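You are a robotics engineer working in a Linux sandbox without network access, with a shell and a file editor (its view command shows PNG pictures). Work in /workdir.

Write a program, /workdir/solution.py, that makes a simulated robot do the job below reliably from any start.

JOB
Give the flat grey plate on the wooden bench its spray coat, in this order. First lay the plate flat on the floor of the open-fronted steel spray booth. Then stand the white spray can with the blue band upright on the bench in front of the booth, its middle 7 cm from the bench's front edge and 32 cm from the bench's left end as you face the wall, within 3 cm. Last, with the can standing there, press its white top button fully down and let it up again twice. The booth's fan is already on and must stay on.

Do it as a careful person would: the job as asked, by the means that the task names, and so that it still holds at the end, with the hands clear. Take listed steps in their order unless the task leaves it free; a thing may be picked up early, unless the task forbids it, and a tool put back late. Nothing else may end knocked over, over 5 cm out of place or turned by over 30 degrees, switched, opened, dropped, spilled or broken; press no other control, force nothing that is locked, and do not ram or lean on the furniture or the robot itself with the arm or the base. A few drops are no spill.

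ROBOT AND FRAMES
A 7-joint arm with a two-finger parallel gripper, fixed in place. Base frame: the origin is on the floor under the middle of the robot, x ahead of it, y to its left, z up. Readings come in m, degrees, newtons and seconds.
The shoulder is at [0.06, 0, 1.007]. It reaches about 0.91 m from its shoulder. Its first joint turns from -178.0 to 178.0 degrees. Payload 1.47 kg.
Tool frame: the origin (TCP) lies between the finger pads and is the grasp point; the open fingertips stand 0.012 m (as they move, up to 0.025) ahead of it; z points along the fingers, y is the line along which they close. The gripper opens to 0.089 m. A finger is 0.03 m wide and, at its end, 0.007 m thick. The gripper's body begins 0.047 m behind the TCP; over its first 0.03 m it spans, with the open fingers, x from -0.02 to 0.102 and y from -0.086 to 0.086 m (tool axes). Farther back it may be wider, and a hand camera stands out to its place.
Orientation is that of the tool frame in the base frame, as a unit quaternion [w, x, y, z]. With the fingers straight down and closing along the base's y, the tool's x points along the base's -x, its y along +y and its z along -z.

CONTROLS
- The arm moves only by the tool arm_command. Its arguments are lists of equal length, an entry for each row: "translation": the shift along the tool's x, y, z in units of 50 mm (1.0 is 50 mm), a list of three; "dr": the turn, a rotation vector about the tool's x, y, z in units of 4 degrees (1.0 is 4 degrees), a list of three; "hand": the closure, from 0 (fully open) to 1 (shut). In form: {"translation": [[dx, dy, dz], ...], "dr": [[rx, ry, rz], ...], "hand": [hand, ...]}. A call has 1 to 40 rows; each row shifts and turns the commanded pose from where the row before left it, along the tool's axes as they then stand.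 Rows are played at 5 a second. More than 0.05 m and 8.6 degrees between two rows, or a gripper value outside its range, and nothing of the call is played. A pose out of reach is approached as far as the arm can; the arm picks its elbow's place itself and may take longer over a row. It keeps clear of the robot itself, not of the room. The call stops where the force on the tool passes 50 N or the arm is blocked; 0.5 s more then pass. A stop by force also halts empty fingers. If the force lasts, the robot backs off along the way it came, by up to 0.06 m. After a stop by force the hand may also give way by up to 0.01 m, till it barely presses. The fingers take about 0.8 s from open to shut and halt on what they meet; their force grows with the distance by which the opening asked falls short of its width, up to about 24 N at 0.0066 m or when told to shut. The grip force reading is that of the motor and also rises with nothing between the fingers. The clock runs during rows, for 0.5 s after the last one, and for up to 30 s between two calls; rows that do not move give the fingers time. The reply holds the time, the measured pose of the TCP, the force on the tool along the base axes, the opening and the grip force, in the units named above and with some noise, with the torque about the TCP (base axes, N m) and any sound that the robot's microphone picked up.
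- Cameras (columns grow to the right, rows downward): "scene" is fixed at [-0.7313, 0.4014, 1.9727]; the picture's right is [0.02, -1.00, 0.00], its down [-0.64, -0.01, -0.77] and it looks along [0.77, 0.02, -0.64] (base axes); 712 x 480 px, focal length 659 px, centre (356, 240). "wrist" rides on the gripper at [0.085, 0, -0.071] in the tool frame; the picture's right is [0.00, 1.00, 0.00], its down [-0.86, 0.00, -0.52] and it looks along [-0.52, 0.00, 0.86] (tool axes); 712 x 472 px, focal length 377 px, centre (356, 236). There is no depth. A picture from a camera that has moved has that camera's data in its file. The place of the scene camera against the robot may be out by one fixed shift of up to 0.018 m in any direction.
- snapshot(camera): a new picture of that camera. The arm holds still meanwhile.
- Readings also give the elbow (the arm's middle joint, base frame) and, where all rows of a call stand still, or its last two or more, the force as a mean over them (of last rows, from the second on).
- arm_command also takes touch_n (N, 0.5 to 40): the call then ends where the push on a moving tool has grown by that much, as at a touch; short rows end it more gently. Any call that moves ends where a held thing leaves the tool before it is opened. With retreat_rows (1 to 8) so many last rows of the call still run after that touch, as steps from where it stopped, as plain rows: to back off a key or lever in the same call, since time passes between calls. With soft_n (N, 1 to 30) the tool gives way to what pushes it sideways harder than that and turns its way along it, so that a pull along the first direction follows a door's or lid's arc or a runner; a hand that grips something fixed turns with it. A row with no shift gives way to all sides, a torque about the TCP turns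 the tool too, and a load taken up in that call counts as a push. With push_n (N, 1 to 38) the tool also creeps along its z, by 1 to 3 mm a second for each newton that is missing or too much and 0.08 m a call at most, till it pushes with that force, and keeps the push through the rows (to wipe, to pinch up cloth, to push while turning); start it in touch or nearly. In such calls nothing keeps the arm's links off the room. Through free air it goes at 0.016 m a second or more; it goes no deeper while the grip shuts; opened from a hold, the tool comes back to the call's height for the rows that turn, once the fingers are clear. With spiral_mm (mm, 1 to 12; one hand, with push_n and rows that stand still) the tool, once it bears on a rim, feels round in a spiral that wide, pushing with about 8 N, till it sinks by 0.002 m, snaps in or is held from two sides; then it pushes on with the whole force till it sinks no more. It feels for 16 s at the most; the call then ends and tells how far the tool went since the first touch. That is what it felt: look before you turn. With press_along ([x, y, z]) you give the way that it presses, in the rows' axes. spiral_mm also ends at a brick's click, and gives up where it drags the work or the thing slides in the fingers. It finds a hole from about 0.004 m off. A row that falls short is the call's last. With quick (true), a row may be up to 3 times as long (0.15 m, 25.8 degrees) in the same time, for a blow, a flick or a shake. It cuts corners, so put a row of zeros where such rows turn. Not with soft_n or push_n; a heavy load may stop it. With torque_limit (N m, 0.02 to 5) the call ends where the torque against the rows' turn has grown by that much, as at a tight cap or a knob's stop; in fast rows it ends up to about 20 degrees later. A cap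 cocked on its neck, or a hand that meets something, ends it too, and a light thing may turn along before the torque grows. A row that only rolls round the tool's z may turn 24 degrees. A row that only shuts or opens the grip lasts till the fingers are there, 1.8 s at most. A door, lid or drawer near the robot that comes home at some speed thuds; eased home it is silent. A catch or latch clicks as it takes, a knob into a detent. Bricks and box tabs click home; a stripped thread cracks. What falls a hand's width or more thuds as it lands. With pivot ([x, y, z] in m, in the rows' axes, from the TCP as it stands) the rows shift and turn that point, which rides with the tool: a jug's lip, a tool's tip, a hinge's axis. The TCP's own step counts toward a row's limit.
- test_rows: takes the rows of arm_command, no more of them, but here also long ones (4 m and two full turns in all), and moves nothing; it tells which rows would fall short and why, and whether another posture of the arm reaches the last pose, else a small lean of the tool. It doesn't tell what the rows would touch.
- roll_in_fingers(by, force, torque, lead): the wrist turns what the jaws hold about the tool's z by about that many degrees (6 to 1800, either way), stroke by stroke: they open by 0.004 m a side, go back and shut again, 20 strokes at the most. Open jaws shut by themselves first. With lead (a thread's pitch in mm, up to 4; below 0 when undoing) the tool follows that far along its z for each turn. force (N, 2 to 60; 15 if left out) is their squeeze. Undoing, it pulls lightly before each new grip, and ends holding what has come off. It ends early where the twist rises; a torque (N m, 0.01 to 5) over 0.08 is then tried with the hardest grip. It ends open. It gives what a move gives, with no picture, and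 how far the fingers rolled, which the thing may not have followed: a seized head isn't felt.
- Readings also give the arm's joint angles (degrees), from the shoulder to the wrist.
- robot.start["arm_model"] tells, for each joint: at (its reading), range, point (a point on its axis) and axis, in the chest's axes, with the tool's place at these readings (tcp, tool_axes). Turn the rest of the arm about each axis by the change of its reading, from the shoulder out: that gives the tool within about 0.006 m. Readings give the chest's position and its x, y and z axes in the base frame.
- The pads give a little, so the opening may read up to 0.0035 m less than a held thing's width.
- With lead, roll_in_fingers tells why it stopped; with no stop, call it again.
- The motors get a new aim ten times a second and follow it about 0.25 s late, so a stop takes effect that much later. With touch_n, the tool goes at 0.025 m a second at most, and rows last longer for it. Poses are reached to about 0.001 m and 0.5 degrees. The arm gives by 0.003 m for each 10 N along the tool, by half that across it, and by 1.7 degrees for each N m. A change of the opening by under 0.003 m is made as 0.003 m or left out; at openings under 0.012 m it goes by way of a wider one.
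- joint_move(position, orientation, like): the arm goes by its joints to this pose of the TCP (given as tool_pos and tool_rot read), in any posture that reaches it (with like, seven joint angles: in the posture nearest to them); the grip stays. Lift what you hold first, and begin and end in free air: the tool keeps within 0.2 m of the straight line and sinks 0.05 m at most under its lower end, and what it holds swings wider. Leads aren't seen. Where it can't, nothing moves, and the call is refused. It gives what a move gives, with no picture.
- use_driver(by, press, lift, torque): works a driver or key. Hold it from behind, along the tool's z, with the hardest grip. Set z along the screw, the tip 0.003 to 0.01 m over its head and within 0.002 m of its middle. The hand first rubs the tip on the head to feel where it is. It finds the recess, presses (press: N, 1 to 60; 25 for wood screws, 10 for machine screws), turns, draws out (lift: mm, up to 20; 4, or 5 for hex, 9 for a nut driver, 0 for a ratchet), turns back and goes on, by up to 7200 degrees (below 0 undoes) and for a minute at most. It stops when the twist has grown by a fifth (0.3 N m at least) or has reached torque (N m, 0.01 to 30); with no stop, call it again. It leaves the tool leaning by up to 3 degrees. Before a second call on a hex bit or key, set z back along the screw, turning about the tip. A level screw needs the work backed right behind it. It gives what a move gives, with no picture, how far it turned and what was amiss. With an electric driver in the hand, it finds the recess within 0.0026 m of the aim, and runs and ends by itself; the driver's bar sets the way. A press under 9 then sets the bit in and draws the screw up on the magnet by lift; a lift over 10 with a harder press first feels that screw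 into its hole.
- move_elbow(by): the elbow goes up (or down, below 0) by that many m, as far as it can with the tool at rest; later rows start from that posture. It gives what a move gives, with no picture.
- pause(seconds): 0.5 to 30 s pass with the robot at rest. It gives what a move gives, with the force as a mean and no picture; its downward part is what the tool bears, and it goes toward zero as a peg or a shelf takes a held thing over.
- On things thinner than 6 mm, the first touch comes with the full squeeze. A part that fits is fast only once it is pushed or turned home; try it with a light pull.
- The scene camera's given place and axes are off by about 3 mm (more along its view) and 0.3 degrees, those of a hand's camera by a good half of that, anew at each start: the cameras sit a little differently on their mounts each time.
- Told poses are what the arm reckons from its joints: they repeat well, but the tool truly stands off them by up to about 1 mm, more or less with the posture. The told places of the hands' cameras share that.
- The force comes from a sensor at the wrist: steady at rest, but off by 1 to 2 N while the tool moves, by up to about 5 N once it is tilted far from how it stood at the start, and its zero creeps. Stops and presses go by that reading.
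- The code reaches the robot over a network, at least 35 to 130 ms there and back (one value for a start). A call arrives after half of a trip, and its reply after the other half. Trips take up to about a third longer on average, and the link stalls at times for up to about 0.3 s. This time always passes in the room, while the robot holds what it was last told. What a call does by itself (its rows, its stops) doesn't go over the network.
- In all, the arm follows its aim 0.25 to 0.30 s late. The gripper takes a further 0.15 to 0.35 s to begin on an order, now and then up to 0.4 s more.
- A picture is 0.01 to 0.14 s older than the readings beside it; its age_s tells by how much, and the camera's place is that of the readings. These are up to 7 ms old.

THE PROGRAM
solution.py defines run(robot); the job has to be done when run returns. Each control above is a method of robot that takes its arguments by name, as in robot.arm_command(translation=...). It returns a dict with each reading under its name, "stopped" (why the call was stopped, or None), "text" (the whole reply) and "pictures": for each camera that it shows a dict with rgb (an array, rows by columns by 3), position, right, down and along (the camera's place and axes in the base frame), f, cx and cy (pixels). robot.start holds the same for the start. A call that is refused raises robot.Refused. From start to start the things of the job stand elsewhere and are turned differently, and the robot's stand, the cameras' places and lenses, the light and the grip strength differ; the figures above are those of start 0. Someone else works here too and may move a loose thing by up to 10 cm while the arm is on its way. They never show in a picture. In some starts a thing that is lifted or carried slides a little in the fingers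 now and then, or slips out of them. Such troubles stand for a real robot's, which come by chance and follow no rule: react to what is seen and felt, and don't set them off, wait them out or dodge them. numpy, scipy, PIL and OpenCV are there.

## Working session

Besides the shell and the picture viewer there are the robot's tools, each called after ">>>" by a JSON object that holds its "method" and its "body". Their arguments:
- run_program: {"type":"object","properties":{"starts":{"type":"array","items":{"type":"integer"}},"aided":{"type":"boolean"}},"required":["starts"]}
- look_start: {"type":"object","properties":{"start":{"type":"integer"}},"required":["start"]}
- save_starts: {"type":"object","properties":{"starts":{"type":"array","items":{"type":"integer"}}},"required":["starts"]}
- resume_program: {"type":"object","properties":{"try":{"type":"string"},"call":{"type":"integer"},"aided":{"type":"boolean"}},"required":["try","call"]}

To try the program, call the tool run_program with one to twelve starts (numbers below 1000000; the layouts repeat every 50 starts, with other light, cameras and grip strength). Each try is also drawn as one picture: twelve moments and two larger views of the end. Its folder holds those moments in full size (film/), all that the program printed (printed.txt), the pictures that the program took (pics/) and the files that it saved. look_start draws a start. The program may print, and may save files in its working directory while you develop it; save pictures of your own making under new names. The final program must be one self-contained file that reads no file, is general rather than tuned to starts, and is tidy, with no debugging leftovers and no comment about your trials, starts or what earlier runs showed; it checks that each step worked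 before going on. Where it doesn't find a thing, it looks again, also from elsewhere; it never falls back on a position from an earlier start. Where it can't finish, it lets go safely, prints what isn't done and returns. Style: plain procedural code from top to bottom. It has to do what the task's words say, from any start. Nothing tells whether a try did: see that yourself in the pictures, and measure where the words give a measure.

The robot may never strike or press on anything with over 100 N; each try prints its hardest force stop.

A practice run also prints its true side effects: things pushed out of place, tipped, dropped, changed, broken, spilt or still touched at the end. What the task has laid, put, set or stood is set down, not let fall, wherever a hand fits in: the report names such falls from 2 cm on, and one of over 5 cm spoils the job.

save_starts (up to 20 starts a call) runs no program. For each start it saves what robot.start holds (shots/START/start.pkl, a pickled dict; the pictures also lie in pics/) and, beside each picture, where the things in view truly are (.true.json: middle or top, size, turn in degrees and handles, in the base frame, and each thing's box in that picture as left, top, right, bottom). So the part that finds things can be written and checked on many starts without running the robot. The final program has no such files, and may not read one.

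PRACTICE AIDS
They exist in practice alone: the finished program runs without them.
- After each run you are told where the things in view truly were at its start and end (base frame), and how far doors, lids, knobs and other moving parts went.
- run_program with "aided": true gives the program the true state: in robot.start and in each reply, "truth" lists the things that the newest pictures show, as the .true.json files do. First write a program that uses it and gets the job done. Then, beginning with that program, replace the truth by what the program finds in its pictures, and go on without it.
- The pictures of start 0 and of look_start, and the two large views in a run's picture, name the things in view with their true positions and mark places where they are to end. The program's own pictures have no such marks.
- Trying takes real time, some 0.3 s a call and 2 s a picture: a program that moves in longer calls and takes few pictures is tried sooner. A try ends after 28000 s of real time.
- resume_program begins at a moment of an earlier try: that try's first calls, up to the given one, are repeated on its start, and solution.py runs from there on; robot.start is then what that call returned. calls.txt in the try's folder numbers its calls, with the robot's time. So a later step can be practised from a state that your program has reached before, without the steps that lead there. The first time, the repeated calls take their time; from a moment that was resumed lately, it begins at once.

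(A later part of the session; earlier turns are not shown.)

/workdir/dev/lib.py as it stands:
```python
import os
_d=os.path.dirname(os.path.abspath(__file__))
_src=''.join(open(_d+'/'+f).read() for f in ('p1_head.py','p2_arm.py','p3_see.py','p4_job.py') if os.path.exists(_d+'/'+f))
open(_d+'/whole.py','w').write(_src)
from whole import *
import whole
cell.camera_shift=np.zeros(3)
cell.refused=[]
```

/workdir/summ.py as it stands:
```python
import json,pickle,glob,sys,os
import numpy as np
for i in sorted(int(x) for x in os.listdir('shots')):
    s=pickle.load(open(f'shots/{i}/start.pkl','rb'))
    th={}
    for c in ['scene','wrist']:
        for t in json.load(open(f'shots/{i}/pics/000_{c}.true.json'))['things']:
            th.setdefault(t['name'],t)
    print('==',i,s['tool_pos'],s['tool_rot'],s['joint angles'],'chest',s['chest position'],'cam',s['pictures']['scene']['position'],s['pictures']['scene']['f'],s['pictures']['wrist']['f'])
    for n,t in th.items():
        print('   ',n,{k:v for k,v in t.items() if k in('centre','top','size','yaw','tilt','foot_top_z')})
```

>>> {"method": "run_program", "body": {"starts": [19,0,2,4,5,10,11,12,14,15,16,17], "aided": true}}

```text
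start 19: the program ran to its end; ended at 269 s after 225 calls; force stops 0; side effects: none; picture: runs/011_start19/film.png
truly, at the start (base frame, m): primed frame badge middle [0.252, 0.298, 0.904], turned -53.0 degrees; spray booth floor top [0.311, 0.594, 0.904], turned -45.0 degrees; blue spray paint can middle [0.294, 0.28, 1.0], turned 37.0 degrees; spray can button middle [0.294, 0.28, 1.104], slid to -0.0 (shut 0.0, open 0.004); spray booth fan switch middle [0.233, 0.402, 1.34], turned to 90.0 degrees (shut 0.0, open 90.0)
truly, at the end (base frame, m): primed frame badge middle [0.317, 0.586, 0.908], turned -143.0 degrees; spray booth floor top [0.311, 0.594, 0.904], turned -45.0 degrees; blue spray paint can middle [0.106, 0.391, 0.992], turned -170.0 degrees; paint bench top top [0.506, 0.322, 0.9], turned 45.0 degrees; spray can button middle [0.106, 0.391, 1.096], slid to -0.0 (shut 0.0, open 0.004); spray booth fan switch middle [0.233, 0.402, 1.34], turned to 90.0 degrees (shut 0.0, open 90.0); drying cabinet door middle [0.704, 0.015, 1.133], turned to 0.0 degrees (shut 0.0, open 110.0); box of gauze pads middle [0.624, -0.058, 0.952], turned 115.0 degrees
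truly, parts that move: spray can button slides from 0 (shut) to 4 (open) mm: -0 at the start, -0 to 4 on the way, -0 at the end; spray booth fan switch turns from 0 (shut) to 90 (open) degrees: 90 at the start, 90 to 90 on the way, 90 at the end; drying cabinet door turns from 0 (shut) to 110 (open) degrees: 0 at the start, 0 to 0 on the way, 0 at the end; drying cabinet start key slides from 0 (shut) to 4 (open) mm: -0 at the start, -0 to -0 on the way, -0 at the end
Done: the plate lies in the booth, the can stands on its spot, and its button was pressed twice.

start 0: the program ran to its end; ended at 244 s after 212 calls; force stops 0; side effects: none; picture: runs/011_start0/film.png
truly, at the start (base frame, m): primed frame badge middle [0.254, 0.299, 0.904], turned 88.0 degrees; spray booth floor top [0.311, 0.665, 0.904], turned -45.0 degrees; blue spray paint can middle [0.232, 0.34, 1.0], turned 178.0 degrees; spray can button middle [0.232, 0.34, 1.104], slid to -0.0 (shut 0.0, open 0.004); spray booth fan switch middle [0.233, 0.473, 1.34], turned to 90.0 degrees (shut 0.0, open 90.0)
truly, at the end (base frame, m): primed frame badge middle [0.315, 0.655, 0.908], turned -157.0 degrees; spray booth floor top [0.311, 0.665, 0.904], turned -45.0 degrees; blue spray paint can middle [0.104, 0.461, 0.992], turned -103.0 degrees; paint bench top top [0.506, 0.392, 0.9], turned 45.0 degrees; spray can button middle [0.104, 0.461, 1.096], slid to -0.0 (shut 0.0, open 0.004); spray booth fan switch middle [0.233, 0.473, 1.34], turned to 90.0 degrees (shut 0.0, open 90.0); drying cabinet door middle [0.704, 0.086, 1.133], turned to 0.0 degrees (shut 0.0, open 110.0); box of gauze pads middle [0.639, -0.002, 0.952], turned 115.0 degrees
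truly, parts that move: spray can button slides from 0 (shut) to 4 (open) mm: -0 at the start, -0 to 4 on the way, -0 at the end; spray booth fan switch turns from 0 (shut) to 90 (open) degrees: 90 at the start, 90 to 90 on the way, 90 at the end; drying cabinet door turns from 0 (shut) to 110 (open) degrees: 0 at the start, 0 to 0 on the way, 0 at the end; drying cabinet start key slides from 0 (shut) to 4 (open) mm: -0 at the start, -0 to -0 on the way, -0 at the end
Done: the plate lies in the booth, the can stands on its spot, and its button was pressed twice.

start 2: the program ran to its end; ended at 243 s after 207 calls; force stops 0; side effects: none; picture: runs/011_start2/film.png
truly, at the start (base frame, m): primed frame badge middle [0.435, 0.395, 0.904], turned -130.0 degrees; spray booth floor top [0.1, 0.64, 0.904], turned 0.0 degrees; blue spray paint can middle [0.427, 0.35, 1.0], turned -40.0 degrees; paint bench top top [0.43, 0.585, 0.9], turned 90.0 degrees; spray can button middle [0.427, 0.35, 1.104], slid to -0.0 (shut 0.0, open 0.004)
truly, at the end (base frame, m): primed frame badge middle [0.11, 0.637, 0.908], turned -110.0 degrees; spray booth floor top [0.1, 0.64, 0.904], turned 0.0 degrees; blue spray paint can middle [0.1, 0.352, 0.992], turned 75.0 degrees; paint bench top top [0.43, 0.585, 0.9], turned 90.0 degrees; spray can button middle [0.1, 0.352, 1.096], slid to -0.0 (shut 0.0, open 0.004); spray booth fan switch middle [0.18, 0.449, 1.34], turned to 90.0 degrees (shut 0.0, open 90.0); drying cabinet door middle [0.787, 0.509, 1.133], turned to 0.0 degrees (shut 0.0, open 110.0)
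truly, parts that move: spray can button slides from 0 (shut) to 4 (open) mm: -0 at the start, -0 to 4 on the way, -0 at the end; drying cabinet door turns from 0 (shut) to 110 (open) degrees: 0 at the start, 0 to 0 on the way, 0 at the end; drying cabinet start key slides from 0 (shut) to 4 (open) mm: -0 at the start, -0 to -0 on the way, -0 at the end; spray booth fan switch turns from 0 (shut) to 90 (open) degrees: 90 at the start, 90 to 90 on the way, 90 at the end
Done: the plate lies in the booth, the can stands on its spot, and its button was pressed twice.

start 4: the program ran to its end; ended at 343 s after 284 calls; force stops 0; side effects: none; picture: runs/011_start4/film.png
truly, at the start (base frame, m): primed frame badge middle [0.585, -0.112, 0.904], turned -159.0 degrees; spray booth floor top [0.453, 0.452, 0.904], turned -45.0 degrees; blue spray paint can middle [0.556, -0.148, 1.0], turned -69.0 degrees; paint bench top top [0.647, 0.18, 0.9], turned 45.0 degrees; spray can button middle [0.556, -0.148, 1.104], slid to -0.0 (shut 0.0, open 0.004); spray booth fan switch middle [0.374, 0.261, 1.34], turned to 90.0 degrees (shut 0.0, open 90.0)
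truly, at the end (base frame, m): primed frame badge middle [0.394, 0.421, 0.908], turned -103.0 degrees; spray booth floor top [0.453, 0.452, 0.904], turned -45.0 degrees; blue spray paint can middle [0.248, 0.251, 0.992], turned 35.0 degrees; paint bench top top [0.647, 0.18, 0.9], turned 45.0 degrees; spray can button middle [0.248, 0.251, 1.096], slid to -0.0 (shut 0.0, open 0.004); spray booth fan switch middle [0.374, 0.261, 1.34], turned to 90.0 degrees (shut 0.0, open 90.0); drying cabinet door middle [0.845, -0.126, 1.133], turned to 0.0 degrees (shut 0.0, open 110.0)
truly, parts that move: spray can button slides from 0 (shut) to 4 (open) mm: -0 at the start, -0 to 4 on the way, -0 at the end; spray booth fan switch turns from 0 (shut) to 90 (open) degrees: 90 at the start, 90 to 90 on the way, 90 at the end; drying cabinet door turns from 0 (shut) to 110 (open) degrees: 0 at the start, 0 to 0 on the way, 0 at the end; drying cabinet start key slides from 0 (shut) to 4 (open) mm: -0 at the start, -0 to -0 on the way, -0 at the end
Done: the plate lies in the booth, the can stands on its spot, and its button was pressed twice.

start 5: the program ran to its end; ended at 244 s after 207 calls; force stops 0; side effects: none; picture: runs/011_start5/film.png
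truly, at the start (base frame, m): primed frame badge middle [0.449, 0.24, 0.904], turned 99.0 degrees; spray booth floor top [0.347, 0.7, 0.904], turned -45.0 degrees; blue spray paint can middle [0.421, 0.276, 1.0], turned -171.0 degrees; paint bench top top [0.541, 0.428, 0.9], turned 45.0 degrees; spray can button middle [0.421, 0.276, 1.104], slid to -0.0 (shut 0.0, open 0.004); spray booth fan switch middle [0.268, 0.508, 1.34], turned to 90.0 degrees (shut 0.0, open 90.0)
truly, at the end (base frame, m): primed frame badge middle [0.351, 0.691, 0.908], turned 97.0 degrees; spray booth floor top [0.347, 0.7, 0.904], turned -45.0 degrees; blue spray paint can middle [0.142, 0.495, 0.992], turned -144.0 degrees; paint bench top top [0.541, 0.428, 0.9], turned 45.0 degrees; spray can button middle [0.142, 0.495, 1.096], slid to -0.0 (shut 0.0, open 0.004); spray booth fan switch middle [0.268, 0.508, 1.34], turned to 90.0 degrees (shut 0.0, open 90.0); drying cabinet door middle [0.739, 0.121, 1.133], turned to 0.0 degrees (shut 0.0, open 110.0)
truly, parts that move: spray can button slides from 0 (shut) to 4 (open) mm: -0 at the start, -0 to 4 on the way, -0 at the end; spray booth fan switch turns from 0 (shut) to 90 (open) degrees: 90 at the start, 90 to 90 on the way, 90 at the end; drying cabinet door turns from 0 (shut) to 110 (open) degrees: 0 at the start, 0 to 0 on the way, 0 at the end; drying cabinet start key slides from 0 (shut) to 4 (open) mm: -0 at the start, -0 to -0 on the way, -0 at the end
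Done: the plate lies in the booth, the can stands on its spot, and its button was pressed twice.

start 10: the program ran to its end; ended at 361 s after 288 calls; force stops 0; side effects: none; picture: runs/011_start10/film.png
truly, at the start (base frame, m): primed frame badge middle [0.238, -0.462, 0.904], turned 35.0 degrees; spray booth floor top [0.665, -0.311, 0.904], turned -135.0 degrees; blue spray paint can middle [0.257, -0.421, 1.0], turned 125.0 degrees; paint bench top top [0.392, -0.506, 0.9], turned -45.0 degrees; spray can button middle [0.257, -0.421, 1.104], slid to -0.0 (shut 0.0, open 0.004)
truly, at the end (base frame, m): primed frame badge middle [0.656, -0.313, 0.908], turned 18.0 degrees; spray booth floor top [0.665, -0.311, 0.904], turned -135.0 degrees; blue spray paint can middle [0.461, -0.105, 0.992], turned 122.0 degrees; paint bench top top [0.392, -0.506, 0.9], turned -45.0 degrees; spray booth fan switch middle [0.473, -0.233, 1.34], turned to 90.0 degrees (shut 0.0, open 90.0); drying cabinet door middle [0.086, -0.704, 1.133], turned to 0.0 degrees (shut 0.0, open 110.0)
truly, parts that move: spray can button slides from 0 (shut) to 4 (open) mm: -0 at the start, -0 to 4 on the way, -0 at the end; drying cabinet door turns from 0 (shut) to 110 (open) degrees: 0 at the start, 0 to 0 on the way, 0 at the end; drying cabinet start key slides from 0 (shut) to 4 (open) mm: -0 at the start, -0 to -0 on the way, -0 at the end; spray booth fan switch turns from 0 (shut) to 90 (open) degrees: 90 at the start, 90 to 90 on the way, 90 at the end
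Done: the plate lies in the booth, the can stands on its spot, and its button was pressed twice.

start 11: the program ran to its end; ended at 265 s after 239 calls; force stops 0; side effects: none; picture: runs/011_start11/film.png
truly, at the start (base frame, m): primed frame badge middle [0.581, -0.014, 0.904], turned -90.0 degrees; spray booth floor top [0.382, 0.523, 0.904], turned -45.0 degrees; blue spray paint can middle [0.603, -0.054, 1.0], turned 0.0 degrees; paint bench top top [0.576, 0.251, 0.9], turned 45.0 degrees; spray can button middle [0.603, -0.054, 1.104], slid to -0.0 (shut 0.0, open 0.004)
truly, at the end (base frame, m): primed frame badge middle [0.384, 0.514, 0.908], turned -122.0 degrees; spray booth floor top [0.382, 0.523, 0.904], turned -45.0 degrees; blue spray paint can middle [0.174, 0.319, 0.992], turned 91.0 degrees; paint bench top top [0.576, 0.251, 0.9], turned 45.0 degrees; spray booth fan switch middle [0.303, 0.331, 1.34], turned to 90.0 degrees (shut 0.0, open 90.0); drying cabinet door middle [0.775, -0.056, 1.133], turned to 0.0 degrees (shut 0.0, open 110.0)
truly, parts that move: spray can button slides from 0 (shut) to 4 (open) mm: -0 at the start, -0 to 4 on the way, -0 at the end; drying cabinet door turns from 0 (shut) to 110 (open) degrees: 0 at the start, 0 to 0 on the way, 0 at the end; drying cabinet start key slides from 0 (shut) to 4 (open) mm: -0 at the start, -0 to -0 on the way, -0 at the end; spray booth fan switch turns from 0 (shut) to 90 (open) degrees: 90 at the start, 90 to 90 on the way, 90 at the end
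Done: the plate lies in the booth, the can stands on its spot, and its button was pressed twice.

start 12: the program ran to its end; ended at 543 s after 394 calls; force stops 0; side effects: none; picture: runs/011_start12/film.png
truly, at the start (base frame, m): primed frame badge middle [0.378, -0.449, 0.904], turned -67.0 degrees; spray booth floor top [0.69, 0.05, 0.904], turned -90.0 degrees; blue spray paint can middle [0.415, -0.477, 1.0], turned 23.0 degrees; paint bench top top [0.635, -0.28, 0.9], turned 0.0 degrees; spray can button middle [0.415, -0.477, 1.104], slid to -0.0 (shut 0.0, open 0.004); spray booth fan switch middle [0.499, -0.03, 1.34], turned to 90.0 degrees (shut 0.0, open 90.0)
truly, at the end (base frame, m): primed frame badge middle [0.687, 0.04, 0.908], turned -40.0 degrees; spray booth floor top [0.69, 0.05, 0.904], turned -90.0 degrees; blue spray paint can middle [0.419, 0.289, 0.992], turned 54.0 degrees; paint bench top top [0.635, -0.28, 0.9], turned 0.0 degrees; spray can button middle [0.419, 0.289, 1.096], slid to -0.0 (shut 0.0, open 0.004); spray booth fan switch middle [0.499, -0.03, 1.34], turned to 90.0 degrees (shut 0.0, open 90.0)
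truly, parts that move: spray can button slides from 0 (shut) to 4 (open) mm: -0 at the start, -0 to -0 on the way, -0 at the end; spray booth fan switch turns from 0 (shut) to 90 (open) degrees: 90 at the start, 90 to 90 on the way, 90 at the end; drying cabinet door turns from 0 (shut) to 110 (open) degrees: 0 at the start, 0 to 0 on the way, 0 at the end; drying cabinet start key slides from 0 (shut) to 4 (open) mm: -0 at the start, -0 to -0 on the way, -0 at the end
Stopped because the can could not be brought to its place. Not done: stand the can on its spot; press the button twice.

start 14: the program ran to its end; ended at 250 s after 199 calls; force stops 0; side effects: none; picture: runs/011_start14/film.png
truly, at the start (base frame, m): primed frame badge middle [0.348, 0.277, 0.904], turned 42.0 degrees; spray booth floor top [0.311, 0.665, 0.904], turned -45.0 degrees; blue spray paint can middle [0.362, 0.321, 1.0], turned 132.0 degrees; paint bench top top [0.506, 0.392, 0.9], turned 45.0 degrees; spray can button middle [0.362, 0.321, 1.104], slid to -0.0 (shut 0.0, open 0.004)
truly, at the end (base frame, m): primed frame badge middle [0.317, 0.655, 0.908], turned 39.0 degrees; spray booth floor top [0.311, 0.665, 0.904], turned -45.0 degrees; blue spray paint can middle [0.105, 0.46, 0.992], turned 170.0 degrees; paint bench top top [0.506, 0.392, 0.9], turned 45.0 degrees; spray can button middle [0.105, 0.46, 1.096], slid to -0.0 (shut 0.0, open 0.004); spray booth fan switch middle [0.233, 0.473, 1.34], turned to 90.0 degrees (shut 0.0, open 90.0); drying cabinet door middle [0.704, 0.086, 1.133], turned to 0.0 degrees (shut 0.0, open 110.0)
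truly, parts that move: spray can button slides from 0 (shut) to 4 (open) mm: -0 at the start, -0 to 4 on the way, -0 at the end; drying cabinet door turns from 0 (shut) to 110 (open) degrees: 0 at the start, 0 to 0 on the way, 0 at the end; drying cabinet start key slides from 0 (shut) to 4 (open) mm: -0 at the start, -0 to -0 on the way, -0 at the end; spray booth fan switch turns from 0 (shut) to 90 (open) degrees: 90 at the start, 90 to 90 on the way, 90 at the end
Done: the plate lies in the booth, the can stands on its spot, and its button was pressed twice.

start 15: the program ran to its end; ended at 311 s after 259 calls; force stops 0; side effects: none; picture: runs/011_start15/film.png
truly, at the start (base frame, m): primed frame badge middle [0.622, -0.072, 0.904], turned 121.0 degrees; spray booth floor top [0.382, 0.523, 0.904], turned -45.0 degrees; blue spray paint can middle [0.582, -0.05, 1.0], turned -149.0 degrees; paint bench top top [0.576, 0.251, 0.9], turned 45.0 degrees; spray can button middle [0.582, -0.05, 1.104], slid to -0.0 (shut 0.0, open 0.004); spray booth fan switch middle [0.303, 0.331, 1.34], turned to 90.0 degrees (shut 0.0, open 90.0)
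truly, at the end (base frame, m): primed frame badge middle [0.388, 0.516, 0.908], turned 57.0 degrees; spray booth floor top [0.382, 0.523, 0.904], turned -45.0 degrees; blue spray paint can middle [0.177, 0.321, 0.992], turned -57.0 degrees; paint bench top top [0.576, 0.251, 0.9], turned 45.0 degrees; spray can button middle [0.177, 0.321, 1.096], slid to -0.0 (shut 0.0, open 0.004); spray booth fan switch middle [0.303, 0.331, 1.34], turned to 90.0 degrees (shut 0.0, open 90.0); drying cabinet door middle [0.775, -0.056, 1.133], turned to 0.0 degrees (shut 0.0, open 110.0)
truly, parts that move: spray can button slides from 0 (shut) to 4 (open) mm: -0 at the start, -0 to 4 on the way, -0 at the end; spray booth fan switch turns from 0 (shut) to 90 (open) degrees: 90 at the start, 90 to 90 on the way, 90 at the end; drying cabinet door turns from 0 (shut) to 110 (open) degrees: 0 at the start, 0 to 0 on the way, 0 at the end; drying cabinet start key slides from 0 (shut) to 4 (open) mm: -0 at the start, -0 to -0 on the way, -0 at the end
Done: the plate lies in the booth, the can stands on its spot, and its button was pressed twice.

start 16: the program ran to its end; ended at 263 s after 216 calls; force stops 0; side effects: none; picture: runs/011_start16/film.png
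truly, at the start (base frame, m): primed frame badge middle [0.424, 0.161, 0.904], turned -157.0 degrees; spray booth floor top [0.311, 0.665, 0.904], turned -45.0 degrees; blue spray paint can middle [0.396, 0.124, 1.0], turned -67.0 degrees; paint bench top top [0.506, 0.392, 0.9], turned 45.0 degrees; spray can button middle [0.396, 0.124, 1.104], slid to -0.0 (shut 0.0, open 0.004); drying cabinet door middle [0.704, 0.086, 1.133], turned to 0.0 degrees (shut 0.0, open 110.0); box of gauze pads middle [0.699, -0.063, 0.952], turned 115.0 degrees
truly, at the end (base frame, m): primed frame badge middle [0.316, 0.656, 0.908], turned -156.0 degrees; spray booth floor top [0.311, 0.665, 0.904], turned -45.0 degrees; blue spray paint can middle [0.106, 0.462, 0.992], turned -18.0 degrees; paint bench top top [0.506, 0.392, 0.9], turned 45.0 degrees; spray can button middle [0.106, 0.462, 1.096], slid to -0.0 (shut 0.0, open 0.004); spray booth fan switch middle [0.233, 0.473, 1.34], turned to 90.0 degrees (shut 0.0, open 90.0); drying cabinet door middle [0.704, 0.086, 1.133], turned to 0.0 degrees (shut 0.0, open 110.0)
truly, parts that move: spray can button slides from 0 (shut) to 4 (open) mm: -0 at the start, -0 to 4 on the way, -0 at the end; drying cabinet door turns from 0 (shut) to 110 (open) degrees: 0 at the start, 0 to 0 on the way, 0 at the end; spray booth fan switch turns from 0 (shut) to 90 (open) degrees: 90 at the start, 90 to 90 on the way, 90 at the end; drying cabinet start key slides from 0 (shut) to 4 (open) mm: -0 at the start, -0 to -0 on the way, -0 at the end
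Done: the plate lies in the booth, the can stands on its spot, and its button was pressed twice.

start 17: the program ran to its end; ended at 294 s after 241 calls; force stops 0; side effects: none; picture: runs/011_start17/film.png
truly, at the start (base frame, m): primed frame badge middle [0.385, 0.232, 0.904], turned -165.0 degrees; spray booth floor top [0.382, 0.665, 0.904], turned -45.0 degrees; blue spray paint can middle [0.352, 0.199, 1.0], turned -74.0 degrees; paint bench top top [0.576, 0.392, 0.9], turned 45.0 degrees; spray can button middle [0.352, 0.199, 1.104], slid to -0.0 (shut 0.0, open 0.004); spray booth fan switch middle [0.303, 0.473, 1.34], turned to 90.0 degrees (shut 0.0, open 90.0)
truly, at the end (base frame, m): primed frame badge middle [0.389, 0.656, 0.908], turned -162.0 degrees; spray booth floor top [0.382, 0.665, 0.904], turned -45.0 degrees; blue spray paint can middle [0.177, 0.461, 0.992], turned -84.0 degrees; paint bench top top [0.576, 0.392, 0.9], turned 45.0 degrees; spray can button middle [0.177, 0.461, 1.096], slid to -0.0 (shut 0.0, open 0.004); spray booth fan switch middle [0.303, 0.473, 1.34], turned to 90.0 degrees (shut 0.0, open 90.0); drying cabinet door middle [0.775, 0.086, 1.133], turned to 0.0 degrees (shut 0.0, open 110.0)
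truly, parts that move: spray can button slides from 0 (shut) to 4 (open) mm: -0 at the start, -0 to 4 on the way, -0 at the end; spray booth fan switch turns from 0 (shut) to 90 (open) degrees: 90 at the start, 90 to 90 on the way, 90 at the end; drying cabinet door turns from 0 (shut) to 110 (open) degrees: 0 at the start, 0 to 0 on the way, 0 at the end; drying cabinet start key slides from 0 (shut) to 4 (open) mm: -0 at the start, -0 to -0 on the way, -0 at the end
Done: the plate lies in the booth, the can stands on its spot, and its button was pressed twice.
```

```bash
cd /workdir; python dev/summ.py 011; grep -v "^#[0-9]* joint" runs/011_start12/log.txt | cut -c1-250 | awk '/lay_plate>seek>look/{f=1} f' | grep -v "pause" | head -70
```

```text
011_start0 Done t243.8 pics 28 ref 0 flip 0 carryF 1 liftF 0 lifts 5 canF 0 plF 0 btn 2/0 noroute 0 seeksurv 1 reach 0 minc 0.025 | [0.538 0.057] [1.024 0.12 ] -> [0.33  0.354 0.008] [0.318 0.068 0.092]
011_start2 Done t242.4 pics 27 ref 0 flip 0 carryF 0 liftF 0 lifts 3 canF 0 plF 0 btn 2/0 noroute 0 seeksurv 0 reach 0 minc 0.021 | [0.654 0.115] [1.091 0.12 ] -> [0.329 0.356 0.008] [0.32  0.071 0.092]
011_start4 Done t343.2 pics 38 ref 0 flip 0 carryF 5 liftF 0 lifts 8 canF 0 plF 0 btn 2/0 noroute 0 seeksurv 0 reach 0 minc 0.017 | [0.815 0.055] [1.161 0.085] -> [0.302 0.295 0.008] [0.319 0.072 0.092]
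011_start5 Done t244.0 pics 26 ref 0 flip 0 carryF 1 liftF 0 lifts 4 canF 0 plF 0 btn 2/0 noroute 0 seeksurv 0 reach 0 minc 0.024 | [0.719 0.107] [1.066 0.121] -> [0.328 0.358 0.008] [0.319 0.071 0.092]
011_start10 Done t361.0 pics 42 ref 0 flip 0 carryF 2 liftF 2 lifts 7 canF 0 plF 0 btn 2/0 noroute 0 seeksurv 0 reach 0 minc 0.020 | [0.732 0.162] [1.161 0.177] -> [0.329 0.355 0.008] [0.32  0.07  0.092]
011_start11 Done t264.5 pics 26 ref 0 flip 0 carryF 0 liftF 0 lifts 3 canF 0 plF 0 btn 2/0 noroute 0 seeksurv 0 reach 0 minc 0.022 | [0.842 0.124] [1.076 0.122] -> [0.329 0.355 0.008] [0.319 0.069 0.092]
011_start12 Stopped because the can could not be brought to its place. N t542.5 pics 83 ref 0 flip 0 carryF 1 liftF 0 lifts 19 canF 0 plF 0 btn 0/0 noroute 15 seeksurv 0 reach 0 minc 0.020 | [0.816 0.048] [1.161 0.18 ] -> [0.33  0.355 0.008] [0.082 0.087 0.092]
011_start14 Done t249.8 pics 26 ref 0 flip 0 carryF 0 liftF 0 lifts 3 canF 0 plF 0 btn 2/0 noroute 0 seeksurv 0 reach 0 minc 0.020 | [0.622 0.111] [1.097 0.121] -> [0.331 0.357 0.008] [0.32  0.069 0.092]
011_start15 Done t310.5 pics 30 ref 0 flip 0 carryF 1 liftF 0 lifts 5 canF 0 plF 0 btn 2/0 noroute 0 seeksurv 0 reach 0 minc 0.022 | [0.913 0.107] [1.109 0.12 ] -> [0.329 0.359 0.008] [0.318 0.072 0.092]
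011_start16 Done t262.7 pics 27 ref 0 flip 0 carryF 0 liftF 0 lifts 3 canF 0 plF 0 btn 2/0 noroute 0 seeksurv 0 reach 0 minc 0.024 | [0.755 0.083] [1.11  0.118] -> [0.331 0.356 0.008] [0.32  0.07  0.092]
011_start17 Done t294.4 pics 38 ref 0 flip 0 carryF 2 liftF 1 lifts 6 canF 0 plF 0 btn 2/0 noroute 0 seeksurv 1 reach 0 minc 0.023 | [0.629 0.058] [1.128 0.121] -> [0.331 0.358 0.008] [0.319 0.07  0.092]
011_start19 Done t269.4 pics 33 ref 0 flip 0 carryF 0 liftF 0 lifts 3 canF 0 plF 1 btn 2/0 noroute 0 seeksurv 2 reach 0 minc 0.024 | [0.485 0.112] [1.003 0.12 ] -> [0.331 0.358 0.008] [0.32  0.071 0.092]
#133 PIC 18 wrist lay_plate>seek>look | prime [0.454 0.172 0.008] yaw 42 tilt 3 | blue  [0.089 0.086 0.092] yaw -35 tilt 0 btn -0.0
   plate_fits (0.3s) -> ['[ 0.4527  0.1698 -0.0007 42.2466] 0.87 86', '[ 0.4542  0.1717  0.0018 43.6372] 0.69 86', '[ 0.4539  0.1725  0.0031 42.1831] 0.76 86']
   plan_route (0.3s) -> (3, array([ 0.4527,  0.1698,  0.0551, 42.2466, 20.    ]))
#135 PIC 19 wrist lay_plate>reach_plate>look | prime [0.454 0.172 0.008] yaw 42 tilt 3 | blue  [0.089 0.086 0.092] yaw -35 tilt 0 btn -0.0
   plate_fits (0.3s) -> ['[ 0.4527  0.1702 -0.0001 42.2965] 0.81 86', '[ 0.455   0.1717  0.0025 42.9996] 0.62 86', '[ 0.4526  0.1703 -0.0002 42.4519] 0.78 86']
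#136 arm_c lay_plate>reach_plate>slide_to>play t166.8 [ 0.4529  0.1701  0.039  42.4633 20.1421] J[-13 -11   7 138 -19  38  55] F[0.5, 0.4, 0.2] M[-0.05, 0.07, -0.04] g0.0888/0.0 c0.046   
#137 PIC 20 wrist lay_plate>reach_plate>look | prime [0.454 0.172 0.008] yaw 42 tilt 3 | blue  [0.089 0.086 0.092] yaw -35 tilt 0 btn -0.0
   plate_fits (0.3s) -> ['[ 0.4544  0.172   0.0014 41.8575] 0.77 86']
#138 arm_c lay_plate>reach_plate>play t170.3 [ 0.4535  0.1708  0.0203 41.4901 19.6406] J[-13  -9   7 140 -20  35  57] F[0.7, 0.0, 0.9] M[0.0, 0.07, -0.05] g0.0888/0.0 c0.044 STOP stopped in row 12: the force on the tool changed by as much as was ask 
#139 arm_c lay_plate>reach_plate>play t171.4 [ 0.4541  0.1709  0.0218 41.4878 19.6756] J[-14  -9   7 139 -20  36  57] F[0.2, 0.5, 0.2] M[-0.05, 0.04, -0.04] g0.0888/0.0 c0.043   
   reach_plate (1.6s) -> (20, 0)
#140 arm_c lay_plate>set_hand t173.5 [ 0.454   0.171   0.0222 41.5057 19.6291] J[-13  -9   7 139 -20  36  57] F[0.7, 0.9, 0.7] M[0.03, 0.0, -0.01] g0.0853/23.6 c0.044   
#141 arm_c lay_plate>lift>play t175.2 [ 0.454   0.171   0.0359 41.4878 19.6756] J[-13 -10   7 138 -19  38  56] F[0.5, 0.4, -1.0] M[-0.05, 0.06, -0.04] g0.0853/23.4 c0.044   
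   lift (0.0s) -> True
   plan_route (0.3s) -> (11, array([ 0.33  ,  0.355 ,  0.0331, 48.8453, 20.    ]))
   carry (0.0s) -> True
#154 PIC 21 wrist lay_plate>set_down>look | prime [0.33  0.356 0.019] yaw 50 tilt 3 | blue  [0.089 0.086 0.092] yaw -35 tilt 0 btn -0.0
#155 arm_c lay_plate>set_down>set_down>play t190.5 [ 0.3308  0.3549  0.0243 48.9986 20.0184] J[ 28  25 -23  98  -7  45  53] F[0.4, 0.1, 1.4] M[-0.01, 0.22, -0.02] g0.0853/23.2 c0.053 STOP stopped in row 7: the force on the tool changed by as much as 
#156 arm_c lay_plate>set_down>set_down>set_hand t192.6 [ 0.3308  0.3549  0.0244 48.9986 20.0184] J[ 28  25 -23  98  -7  45  53] F[0.4, 0.3, 0.1] M[-0.03, 0.07, -0.03] g0.0888/0.0 c0.053   
#157 arm_c lay_plate>play t194.7 [ 0.3305  0.3542  0.0593 48.9558 19.998 ] J[ 28  22 -23  95  -7  49  52] F[0.5, 0.3, -0.1] M[-0.03, 0.08, -0.03] g0.0888/0.1 c0.042   
#158 PIC 22 wrist lay_plate>seek>look | prime [0.33  0.355 0.008] yaw 50 tilt 0 | blue  [0.089 0.086 0.092] yaw -35 tilt 0 btn -0.0
   plate_fits (0.3s) -> ['[ 0.3297  0.3531  0.001  49.3575] 0.97 86', '[ 0.3297  0.3532  0.0014 49.2439] 0.69 86', '[ 0.3297  0.3531  0.001  49.3584] 0.98 86']
   plan_route (0.5s) -> (27, array([  0.1521,   0.0389,   0.2445, 143.4082,  35.    ]))
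#168 PIC 23 wrist move_can>reach_can>look | prime [0.33  0.355 0.008] yaw 50 tilt 0 | blue  [0.089 0.086 0.092] yaw -35 tilt 0 btn -0.0
   can_fits (0.2s) -> ['[0.0893 0.0856 0.0006] 0.89 103', '[0.0893 0.0856 0.0006] 0.89 103']
#169 arm_c move_can>reach_can>slide_to>play t209.4 [  0.1261   0.0585   0.1974 143.587   34.9736] J[ 15 -38  12 140  30  47 -40] F[0.5, 0.0, 0.4] M[-0.02, 0.1, 0.02] g0.0888/0.1 c0.084   
#170 PIC 24 wrist move_can>reach_can>look | prime [0.33  0.355 0.008] yaw 50 tilt 0 | blue  [0.089 0.086 0.092] yaw -35 tilt 0 btn -0.0
   can_fits (0.2s) -> ['[ 0.0891  0.0859 -0.0014] 0.86 108', '[ 0.0891  0.0859 -0.0014] 0.84 108']
#171 arm_c move_can>reach_can>slide_to>play t211.8 [  0.0928   0.0823   0.1393 143.6332  34.9251] J[ 17 -28  16 143  33  34 -42] F[0.5, 0.3, 0.4] M[-0.05, 0.1, 0.01] g0.0888/0.1 c0.055   
   reach_can (0.9s) -> True
#173 arm_c move_can>carry_can>set_hand t215.2 [  0.0932   0.0826   0.1396 143.6332  34.9251] J[ 17 -28  15 143  33  34 -42] F[1.3, -0.3, 0.8] M[-0.02, 0.11, 0.01] g0.066/28.2 c0.055   
#174 arm_c move_can>carry_can>lift>play t217.1 [  0.0938   0.083    0.1563 143.6332  34.9251] J[ 17 -29  15 141  32  37 -40] F[0.6, 0.2, -3.6] M[-0.04, 0.12, 0.02] g0.066/27.8 c0.055   
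   lift (0.0s) -> True
   plan_route (0.5s) -> (0, None)
   carry (0.0s) -> True
#177 PIC 25 wrist move_can>set_down>look | prime [0.33  0.355 0.008] yaw 50 tilt 0 | blue  [0.089 0.085 0.108] yaw -35 tilt 0 btn -0.0
#178 arm_c move_can>set_down>set_down>play t222.9 [  0.093    0.0821   0.1398 143.6332  34.9251] J[ 18 -28  15 143  33  34 -42] F[0.6, -0.1, -2.4] M[0.0, 0.08, 0.02] g0.066/27.9 c0.056 STOP stopped in row 11: the force on the tool changed by as much 
#179 arm_c move_can>set_down>set_down>set_hand t225.2 [  0.093    0.082    0.1398 143.6332  34.9251] J[ 18 -28  15 143  33  34 -42] F[0.6, -0.1, 0.3] M[-0.01, 0.11, 0.04] g0.0888/0.1 c0.056   
#180 arm_c move_can>play t227.8 [  0.1526   0.0393   0.2444 143.6332  34.9251] J[ 15 -43   8 136  26  58 -39] F[0.5, 0.1, 0.1] M[-0.01, 0.09, 0.01] g0.0888/0.1 c0.098   
#181 PIC 26 wrist move_can>seek>look | prime [0.33  0.355 0.008] yaw 50 tilt 0 | blue  [0.089 0.085 0.092] yaw -35 tilt 0 btn -0.0
   can_fits (0.1s) -> ['[ 0.0887  0.0849 -0.0001] 0.92 103', '[ 0.0887  0.0849 -0.0001] 0.93 103']
   plan_route (0.3s) -> (1, array([  0.152 ,   0.0381,   0.2444, 143.5048,  35.    ]))
#183 PIC 27 wrist move_can>reach_can>look | prime [0.33  0.355 0.008] yaw 50 tilt 0 | blue  [0.089 0.085 0.092] yaw -35 tilt 0 btn -0.0
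   can_fits (0.2s) -> ['[0.0887 0.085  0.0002] 0.94 103', '[0.0887 0.085  0.0002] 0.94 103']
#184 arm_c move_can>reach_can>slide_to>play t231.6 [  0.1255   0.058    0.1967 143.6332  34.9251] J[ 13 -38  13 140  31  48 -41] F[0.4, 0.1, 0.2] M[-0.01, 0.08, 0.02] g0.0888/0.1 c0.084   
#185 PIC 28 wrist move_can>reach_can>look | prime [0.33  0.355 0.008] yaw 50 tilt 0 | blue  [0.089 0.085 0.092] yaw -35 tilt 0 btn -0.0
   can_fits (0.2s) -> ['[ 0.0885  0.0851 -0.0014] 0.84 108', '[ 0.0885  0.0852 -0.0012] 0.81 108']
#186 arm_c move_can>reach_can>slide_to>play t233.9 [  0.0923   0.0819   0.1394 143.1625  35.1514] J[ 15 -28  18 143  35  34 -42] F[0.5, 0.0, 0.1] M[0.0, 0.09, 0.03] g0.0888/0.0 c0.056   
   reach_can (0.7s) -> True
#188 arm_c move_can>carry_can>set_hand t237.3 [  0.0926   0.0821   0.1398 143.1782  35.2979] J[ 15 -28  18 143  35  34 -42] F[1.2, -0.4, 0.3] M[0.02, 0.12, 0.02] g0.066/27.8 c0.056   
#189 arm_c move_can>carry_can>lift>play t239.2 [  0.0931   0.0827   0.1571 143.1625  35.1514] J[ 14 -29  17 141  33  37 -41] F[0.6, 0.1, -3.9] M[-0.01, 0.1, 0.03] g0.066/28.2 c0.056   
   lift (0.0s) -> True
   plan_route (0.5s) -> (0, None)
   carry (0.0s) -> True
#192 PIC 29 wrist move_can>set_down>look | prime [0.33  0.355 0.008] yaw 50 tilt 0 | blue  [0.089 0.085 0.109] yaw -35 tilt 0 btn -0.0
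#193 arm_c move_can>set_down>set_down>play t245.1 [  0.0923   0.0824   0.1397 143.1782  35.2979] J[ 15 -28  18 143  35  34 -42] F[0.9, 0.2, -2.5] M[0.02, 0.09, 0.02] g0.066/27.9 c0.056 STOP stopped in row 12: the force on the tool changed by as much 
#194 arm_c move_can>set_down>set_down>set_hand t247.6 [  0.0923   0.0825   0.1397 143.1625  35.1514] J[ 15 -28  18 143  35  34 -42] F[0.6, 0.1, 0.1] M[0.0, 0.1, 0.03] g0.0888/0.0 c0.055   
#195 arm_c move_can>play t250.2 [  0.1523   0.0383   0.2449 143.1782  35.2979] J[ 13 -44   9 136  28  58 -39] F[0.6, 0.3, -0.1] M[-0.02, 0.09, 0.01] g0.0888/0.0 c0.099   
#196 PIC 30 wrist move_can>seek>look | prime [0.33  0.355 0.008] yaw 50 tilt 0 | blue  [0.088 0.085 0.092] yaw -35 tilt 0 btn -0.0
   can_fits (0.2s) -> ['[ 0.0881  0.0853 -0.    ] 0.92 103', '[ 0.0881  0.0853 -0.    ] 0.91 103']
   plan_route (0.3s) -> (1, array([  0.1514,   0.0385,   0.2444, 143.5288,  35.    ]))
#198 PIC 31 wrist move_can>reach_can>look | prime [0.33  0.355 0.008] yaw 50 tilt 0 | blue  [0.088 0.085 0.092] yaw -35 tilt 0 btn -0.0
   can_fits (0.1s) -> ['[0.0879 0.0851 0.0002] 0.96 103', '[0.0879 0.0851 0.0001] 0.95 103']
#199 arm_c move_can>reach_can>slide_to>play t253.9 [  0.1244   0.0581   0.1965 143.379   34.8607] J[ 12 -38  15 140  32  48 -41] F[0.5, 0.1, 0.2] M[-0.01, 0.1, 0.02] g0.0888/0.1 c0.083   
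#200 PIC 32 wrist move_can>reach_can>look | prime [0.33  0.355 0.008] yaw 50 tilt 0 | blue  [0.088 0.085 0.092] yaw -35 tilt 0 btn -0.0
   can_fits (0.2s) -> ['[ 0.0883  0.0853 -0.0017] 0.86 108', '[ 0.0883  0.0853 -0.0018] 0.83 108']
#201 arm_c move_can>reach_can>slide_to>play t256.3 [  0.0924   0.082    0.1396 143.3063  34.8427] J[ 12 -28  20 142  37  36 -44] F[0.8, -0.1, 0.3] M[0.01, 0.12, 0.05] g0.0888/0.0 c0.056   
   reach_can (0.6s) -> True
#203 arm_c move_can>carry_can>set_hand t259.7 [  0.0927   0.0822   0.1398 143.3219  34.9894] J[ 12 -28  20 142  37  36 -44] F[1.1, -0.5, 0.5] M[0.03, 0.09, 0.01] g0.066/27.4 c0.055   
#204 arm_c move_can>carry_can>lift>play t261.6 [  0.093    0.0824   0.1565 143.2573  34.8119] J[ 12 -29  20 140  35  38 -42] F[0.9, -0.2, -3.8] M[0.02, 0.14, 0.05] g0.066/28.3 c0.055   
```

```bash
cd /workdir; grep -n "find_clutter" runs/011_*/log.txt | cut -c1-200; cat dev/logs.py; cat dev/t_clut.py
```

```text
runs/011_start0/log.txt:44:   find_clutter (0.0s) -> (7, array([0.994, 0.1  , 0.   ]), array([1.042, 0.136, 0.099]))
runs/011_start0/log.txt:126:   find_clutter (0.0s) -> (7, array([0.988, 0.1  , 0.   ]), array([1.042, 0.136, 0.099]))
runs/011_start10/log.txt:35:   find_clutter (0.0s) -> (9, array([1.126, 0.154, 0.   ]), array([1.198, 0.202, 0.099]))
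runs/011_start10/log.txt:133:   find_clutter (0.0s) -> (9, array([1.126, 0.154, 0.   ]), array([1.198, 0.202, 0.099]))
runs/011_start11/log.txt:36:   find_clutter (0.0s) -> (8, array([1.042, 0.1  , 0.   ]), array([1.108, 0.142, 0.099]))
runs/011_start11/log.txt:144:   find_clutter (0.0s) -> (8, array([1.042, 0.1  , 0.   ]), array([1.108, 0.142, 0.099]))
runs/011_start12/log.txt:29:   find_clutter (0.0s) -> (9, array([1.126, 0.154, 0.   ]), array([1.198, 0.202, 0.099]))
runs/011_start12/log.txt:129:   find_clutter (0.0s) -> (12, array([0.304, 0.022, 0.   ]), array([1.198, 0.202, 0.099]))
runs/011_start14/log.txt:32:   find_clutter (0.0s) -> (8, array([1.06, 0.1 , 0.  ]), array([1.132, 0.142, 0.099]))
runs/011_start14/log.txt:120:   find_clutter (0.0s) -> (8, array([1.06, 0.1 , 0.  ]), array([1.132, 0.142, 0.099]))
runs/011_start15/log.txt:37:   find_clutter (0.0s) -> (8, array([1.078, 0.1  , 0.   ]), array([1.144, 0.142, 0.099]))
runs/011_start15/log.txt:146:   find_clutter (0.0s) -> (8, array([1.078, 0.1  , 0.   ]), array([1.144, 0.142, 0.099]))
runs/011_start16/log.txt:35:   find_clutter (0.0s) -> (8, array([1.078, 0.1  , 0.   ]), array([1.144, 0.142, 0.099]))
runs/011_start16/log.txt:129:   find_clutter (0.0s) -> (8, array([1.078, 0.1  , 0.   ]), array([1.144, 0.142, 0.099]))
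runs/011_start17/log.txt:41:   find_clutter (0.0s) -> (8, array([1.096, 0.1  , 0.   ]), array([1.162, 0.142, 0.099]))
runs/011_start17/log.txt:132:   find_clutter (0.0s) -> (8, array([1.096, 0.1  , 0.   ]), array([1.162, 0.142, 0.099]))
runs/011_start19/log.txt:43:   find_clutter (0.0s) -> (8, array([0.97, 0.1 , 0.  ]), array([1.024, 0.142, 0.099]))
runs/011_start19/log.txt:136:   find_clutter (0.0s) -> (7, array([0.97, 0.1 , 0.  ]), array([1.024, 0.136, 0.099]))
runs/011_start2/log.txt:30:   find_clutter (0.0s) -> (9, array([1.06 , 0.094, 0.   ]), array([1.126, 0.142, 0.099]))
runs/011_start2/log.txt:125:   find_clutter (0.0s) -> (9, array([1.06 , 0.094, 0.   ]), array([1.126, 0.142, 0.099]))
runs/011_start4/log.txt:33:   find_clutter (0.0s) -> (11, array([0.31 , 0.028, 0.   ]), array([1.198, 0.106, 0.099]))
runs/011_start4/log.txt:144:   find_clutter (0.0s) -> (8, array([1.126, 0.064, 0.   ]), array([1.198, 0.106, 0.099]))
runs/011_start5/log.txt:30:   find_clutter (0.0s) -> (7, array([1.036, 0.1  , 0.   ]), array([1.09 , 0.136, 0.099]))
runs/011_start5/log.txt:125:   find_clutter (0.0s) -> (8, array([1.036, 0.1  , 0.   ]), array([1.096, 0.142, 0.099]))
"""helpers for 5-field logs"""
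from common import *
from lib import *
import whole,sys,time,glob
def load(run):
    run=run if run.startswith('/') else '/workdir/runs/'+run
    return pickle.load(open(run+'/log.pkl','rb'))
def setup(L,k):
    """set the cell as it was at the log's end (refined frame); return view, true can, true plate"""
    who,c,r,rd,fr=L[k]; last=L[-1][4]
    cell.reading=rd; A=last['axes']; set_bench(last['origin'],np.degrees(np.arctan2(A[1,0],A[0,0]))); cell.camera_shift=last['shift']
    th={}
    for l in L[:k+1]:
        for x in l[2]['truth']: th[x['name']]=x
    now={x['name'] for x in r['truth']}
    can=plate=None
    if 'blue spray paint can' in now: can=to_bench(th['blue spray paint can']['centre'])-(0,0,0.092)
    if 'primed frame badge' in now:
        p=th['primed frame badge']; plate=np.r_[to_bench(p['centre'])-(0,0,0.004),p['yaw']-cell.yaw]
    return make_view(r['pictures'][c],c=='wrist'),can,plate
from logs import *
ims=[]
for d in sorted(glob.glob('/workdir/runs/'+(sys.argv[1] if len(sys.argv)>1 else '00[79]')+'_*')):
    L=load(d); ks=[k for k,l in enumerate(L) if l[0].startswith('get_bearings') and 'survey' in l[0] and 'seek' not in l[0]]
    if len(ks)<3: continue
    S=[setup(L,k) for k in ks]; can=S[-1][1]; pl=S[-1][2]
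    t=time.time(); C=find_clutter([s[0] for s in S],lambda p: np.linalg.norm(p[...,:2]-can[:2],axis=-1)<0.125); t=time.time()-t
    im=np.full((230,660,3),255,np.uint8); P=lambda p:(int(p[0]*500),int(225-p[1]*500))
    for b in (BOOTH,CABINET): cv2.rectangle(im,P(b[0]),P(b[1]),(0,0,0),1)
    for lo,hi,r in C: cv2.line(im,P(lo),P(hi),(0,0,255),int(r*1000))
    cv2.circle(im,P(can),16,(255,0,0),1)
    rect=lambda c,yaw,a,b,col: cv2.polylines(im,[np.int32([P(c+x*a/2*heading(yaw)+y*b/2*heading(yaw+90)) for x,y in((1,1),(1,-1),(-1,-1),(-1,1))])],True,col,1)
    rect(pl[:3],pl[3],.13,.085,(255,0,0))
    bx=[t_ for l in L for t_ in l[2]['truth'] if t_['name'].startswith('box o')]
    if bx: b=bx[0]; rect(to_bench(b['centre']),b['yaw']-cell.yaw,*b['size'][:2],(0,160,0))
    cv2.putText(im,f'{d[-11:]} n={len(C)} {t:.2f}s',(40,20),0,.5,(0,0,0),1); ims.append(im)
while len(ims)%2: ims.append(ims[0]*0)
cv2.imwrite('/workdir/pics/c.png',np.vstack([np.hstack(ims[k:k+2]) for k in range(0,len(ims),2)]))
```

```bash
cd /workdir/dev; cat sheet.py; grep -n "PIC" ../runs/011_start12/log.txt | cut -c1-100 | head -18;  grep -n "PIC" ../runs/011_start4/log.txt | cut -c1-100 | head -8
```

```text
import pickle,sys,cv2,numpy as np
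ims=[]
for a in sys.argv[1:]:
    if '_' in a: L=pickle.load(open('/workdir/runs/'+a+'/log.pkl','rb')); name=a; continue
    t,c,r=L[int(a)][:3]; im=np.zeros((480,712,3),np.uint8); p=r['pictures'][c]['rgb']; im[:p.shape[0],:p.shape[1]]=p[:480,:712]
    cv2.putText(im,f'{name} {a} {t[-30:]}',(5,20),0,0.55,(0,255,0),2); ims.append(im)
while len(ims)%2: ims.append(ims[0]*0)
cv2.imwrite('/workdir/pics/c.png',np.vstack([np.hstack(ims[k:k+2]) for k in range(0,len(ims),2)])[...,::-1])
1:#1 PIC 0 scene get_bearings>find_bench>look btn -0.0
2:#2 PIC 1 wrist get_bearings>find_bench>look btn -0.0
8:#6 PIC 2 wrist get_bearings>survey>look | prime [0.816 0.048 0.004] yaw 23 tilt 0 | blue  [0.844 0
14:#11 PIC 3 wrist get_bearings>survey>look | prime [0.816 0.048 0.004] yaw 23 tilt 0 | blue  [0.844
18:#14 PIC 4 wrist get_bearings>survey>look | prime [0.816 0.048 0.004] yaw 23 tilt 0 | blue  [0.844
22:#17 PIC 5 wrist get_bearings>survey>look | prime [0.816 0.048 0.004] yaw 23 tilt 0 | blue  [0.844
33:#20 PIC 6 wrist park_can>move_can>reach_can>look | prime [0.82  0.048 0.004] yaw 23 tilt 0 | blue
36:#22 PIC 7 wrist park_can>move_can>reach_can>look | prime [0.82  0.048 0.004] yaw 23 tilt 0 | blue
92:#73 PIC 8 wrist park_can>move_can>set_down>look | prime [0.82  0.048 0.004] yaw 23 tilt 0 | blue 
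96:#77 PIC 9 wrist park_can>move_can>seek>look | prime [0.82  0.048 0.004] yaw 23 tilt 0 | blue  [0.
101:#80 PIC 10 wrist take_stock>survey>look | prime [0.82  0.048 0.004] yaw 23 tilt 0 | blue  [0.089
107:#85 PIC 11 wrist take_stock>survey>look | prime [0.82  0.048 0.004] yaw 23 tilt 0 | blue  [0.089
111:#88 PIC 12 wrist take_stock>survey>look | prime [0.82  0.048 0.004] yaw 23 tilt 0 | blue  [0.089
114:#90 PIC 13 wrist take_stock>survey>look | prime [0.82  0.048 0.004] yaw 23 tilt 0 | blue  [0.089
118:#93 PIC 14 wrist take_stock>survey>look | prime [0.82  0.048 0.004] yaw 23 tilt 0 | blue  [0.089
134:#97 PIC 15 wrist lay_plate>reach_plate>look | prime [0.82  0.048 0.004] yaw 23 tilt 0 | blue  [0
137:#99 PIC 16 wrist lay_plate>reach_plate>look | prime [0.82  0.048 0.004] yaw 23 tilt 0 | blue  [0
173:#130 PIC 17 wrist lay_plate>set_down>look | prime [0.454 0.172 0.008] yaw 42 tilt 3 | blue  [0.0
1:#1 PIC 0 scene get_bearings>find_bench>look btn -0.0
2:#2 PIC 1 wrist get_bearings>find_bench>look btn -0.0
11:#9 PIC 2 wrist get_bearings>survey>look | prime [0.815 0.055 0.004] yaw 66 tilt 0 | blue  [0.82  
18:#15 PIC 3 wrist get_bearings>survey>look | prime [0.815 0.055 0.004] yaw 66 tilt 0 | blue  [0.82 
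22:#18 PIC 4 wrist get_bearings>survey>look | prime [0.815 0.055 0.004] yaw 66 tilt 0 | blue  [0.82 
26:#21 PIC 5 wrist get_bearings>survey>look | prime [0.815 0.055 0.004] yaw 66 tilt 0 | blue  [0.82 
37:#24 PIC 6 wrist park_can>move_can>reach_can>look | prime [0.814 0.053 0.004] yaw 66 tilt 0 | blue
40:#26 PIC 7 wrist park_can>move_can>reach_can>look | prime [0.814 0.053 0.004] yaw 66 tilt 0 | blue
```

```bash
cd /workdir/dev; python sheet.py 011_start12 2 10 11 12 011_start4 2 3
```

```text
(no output)
```

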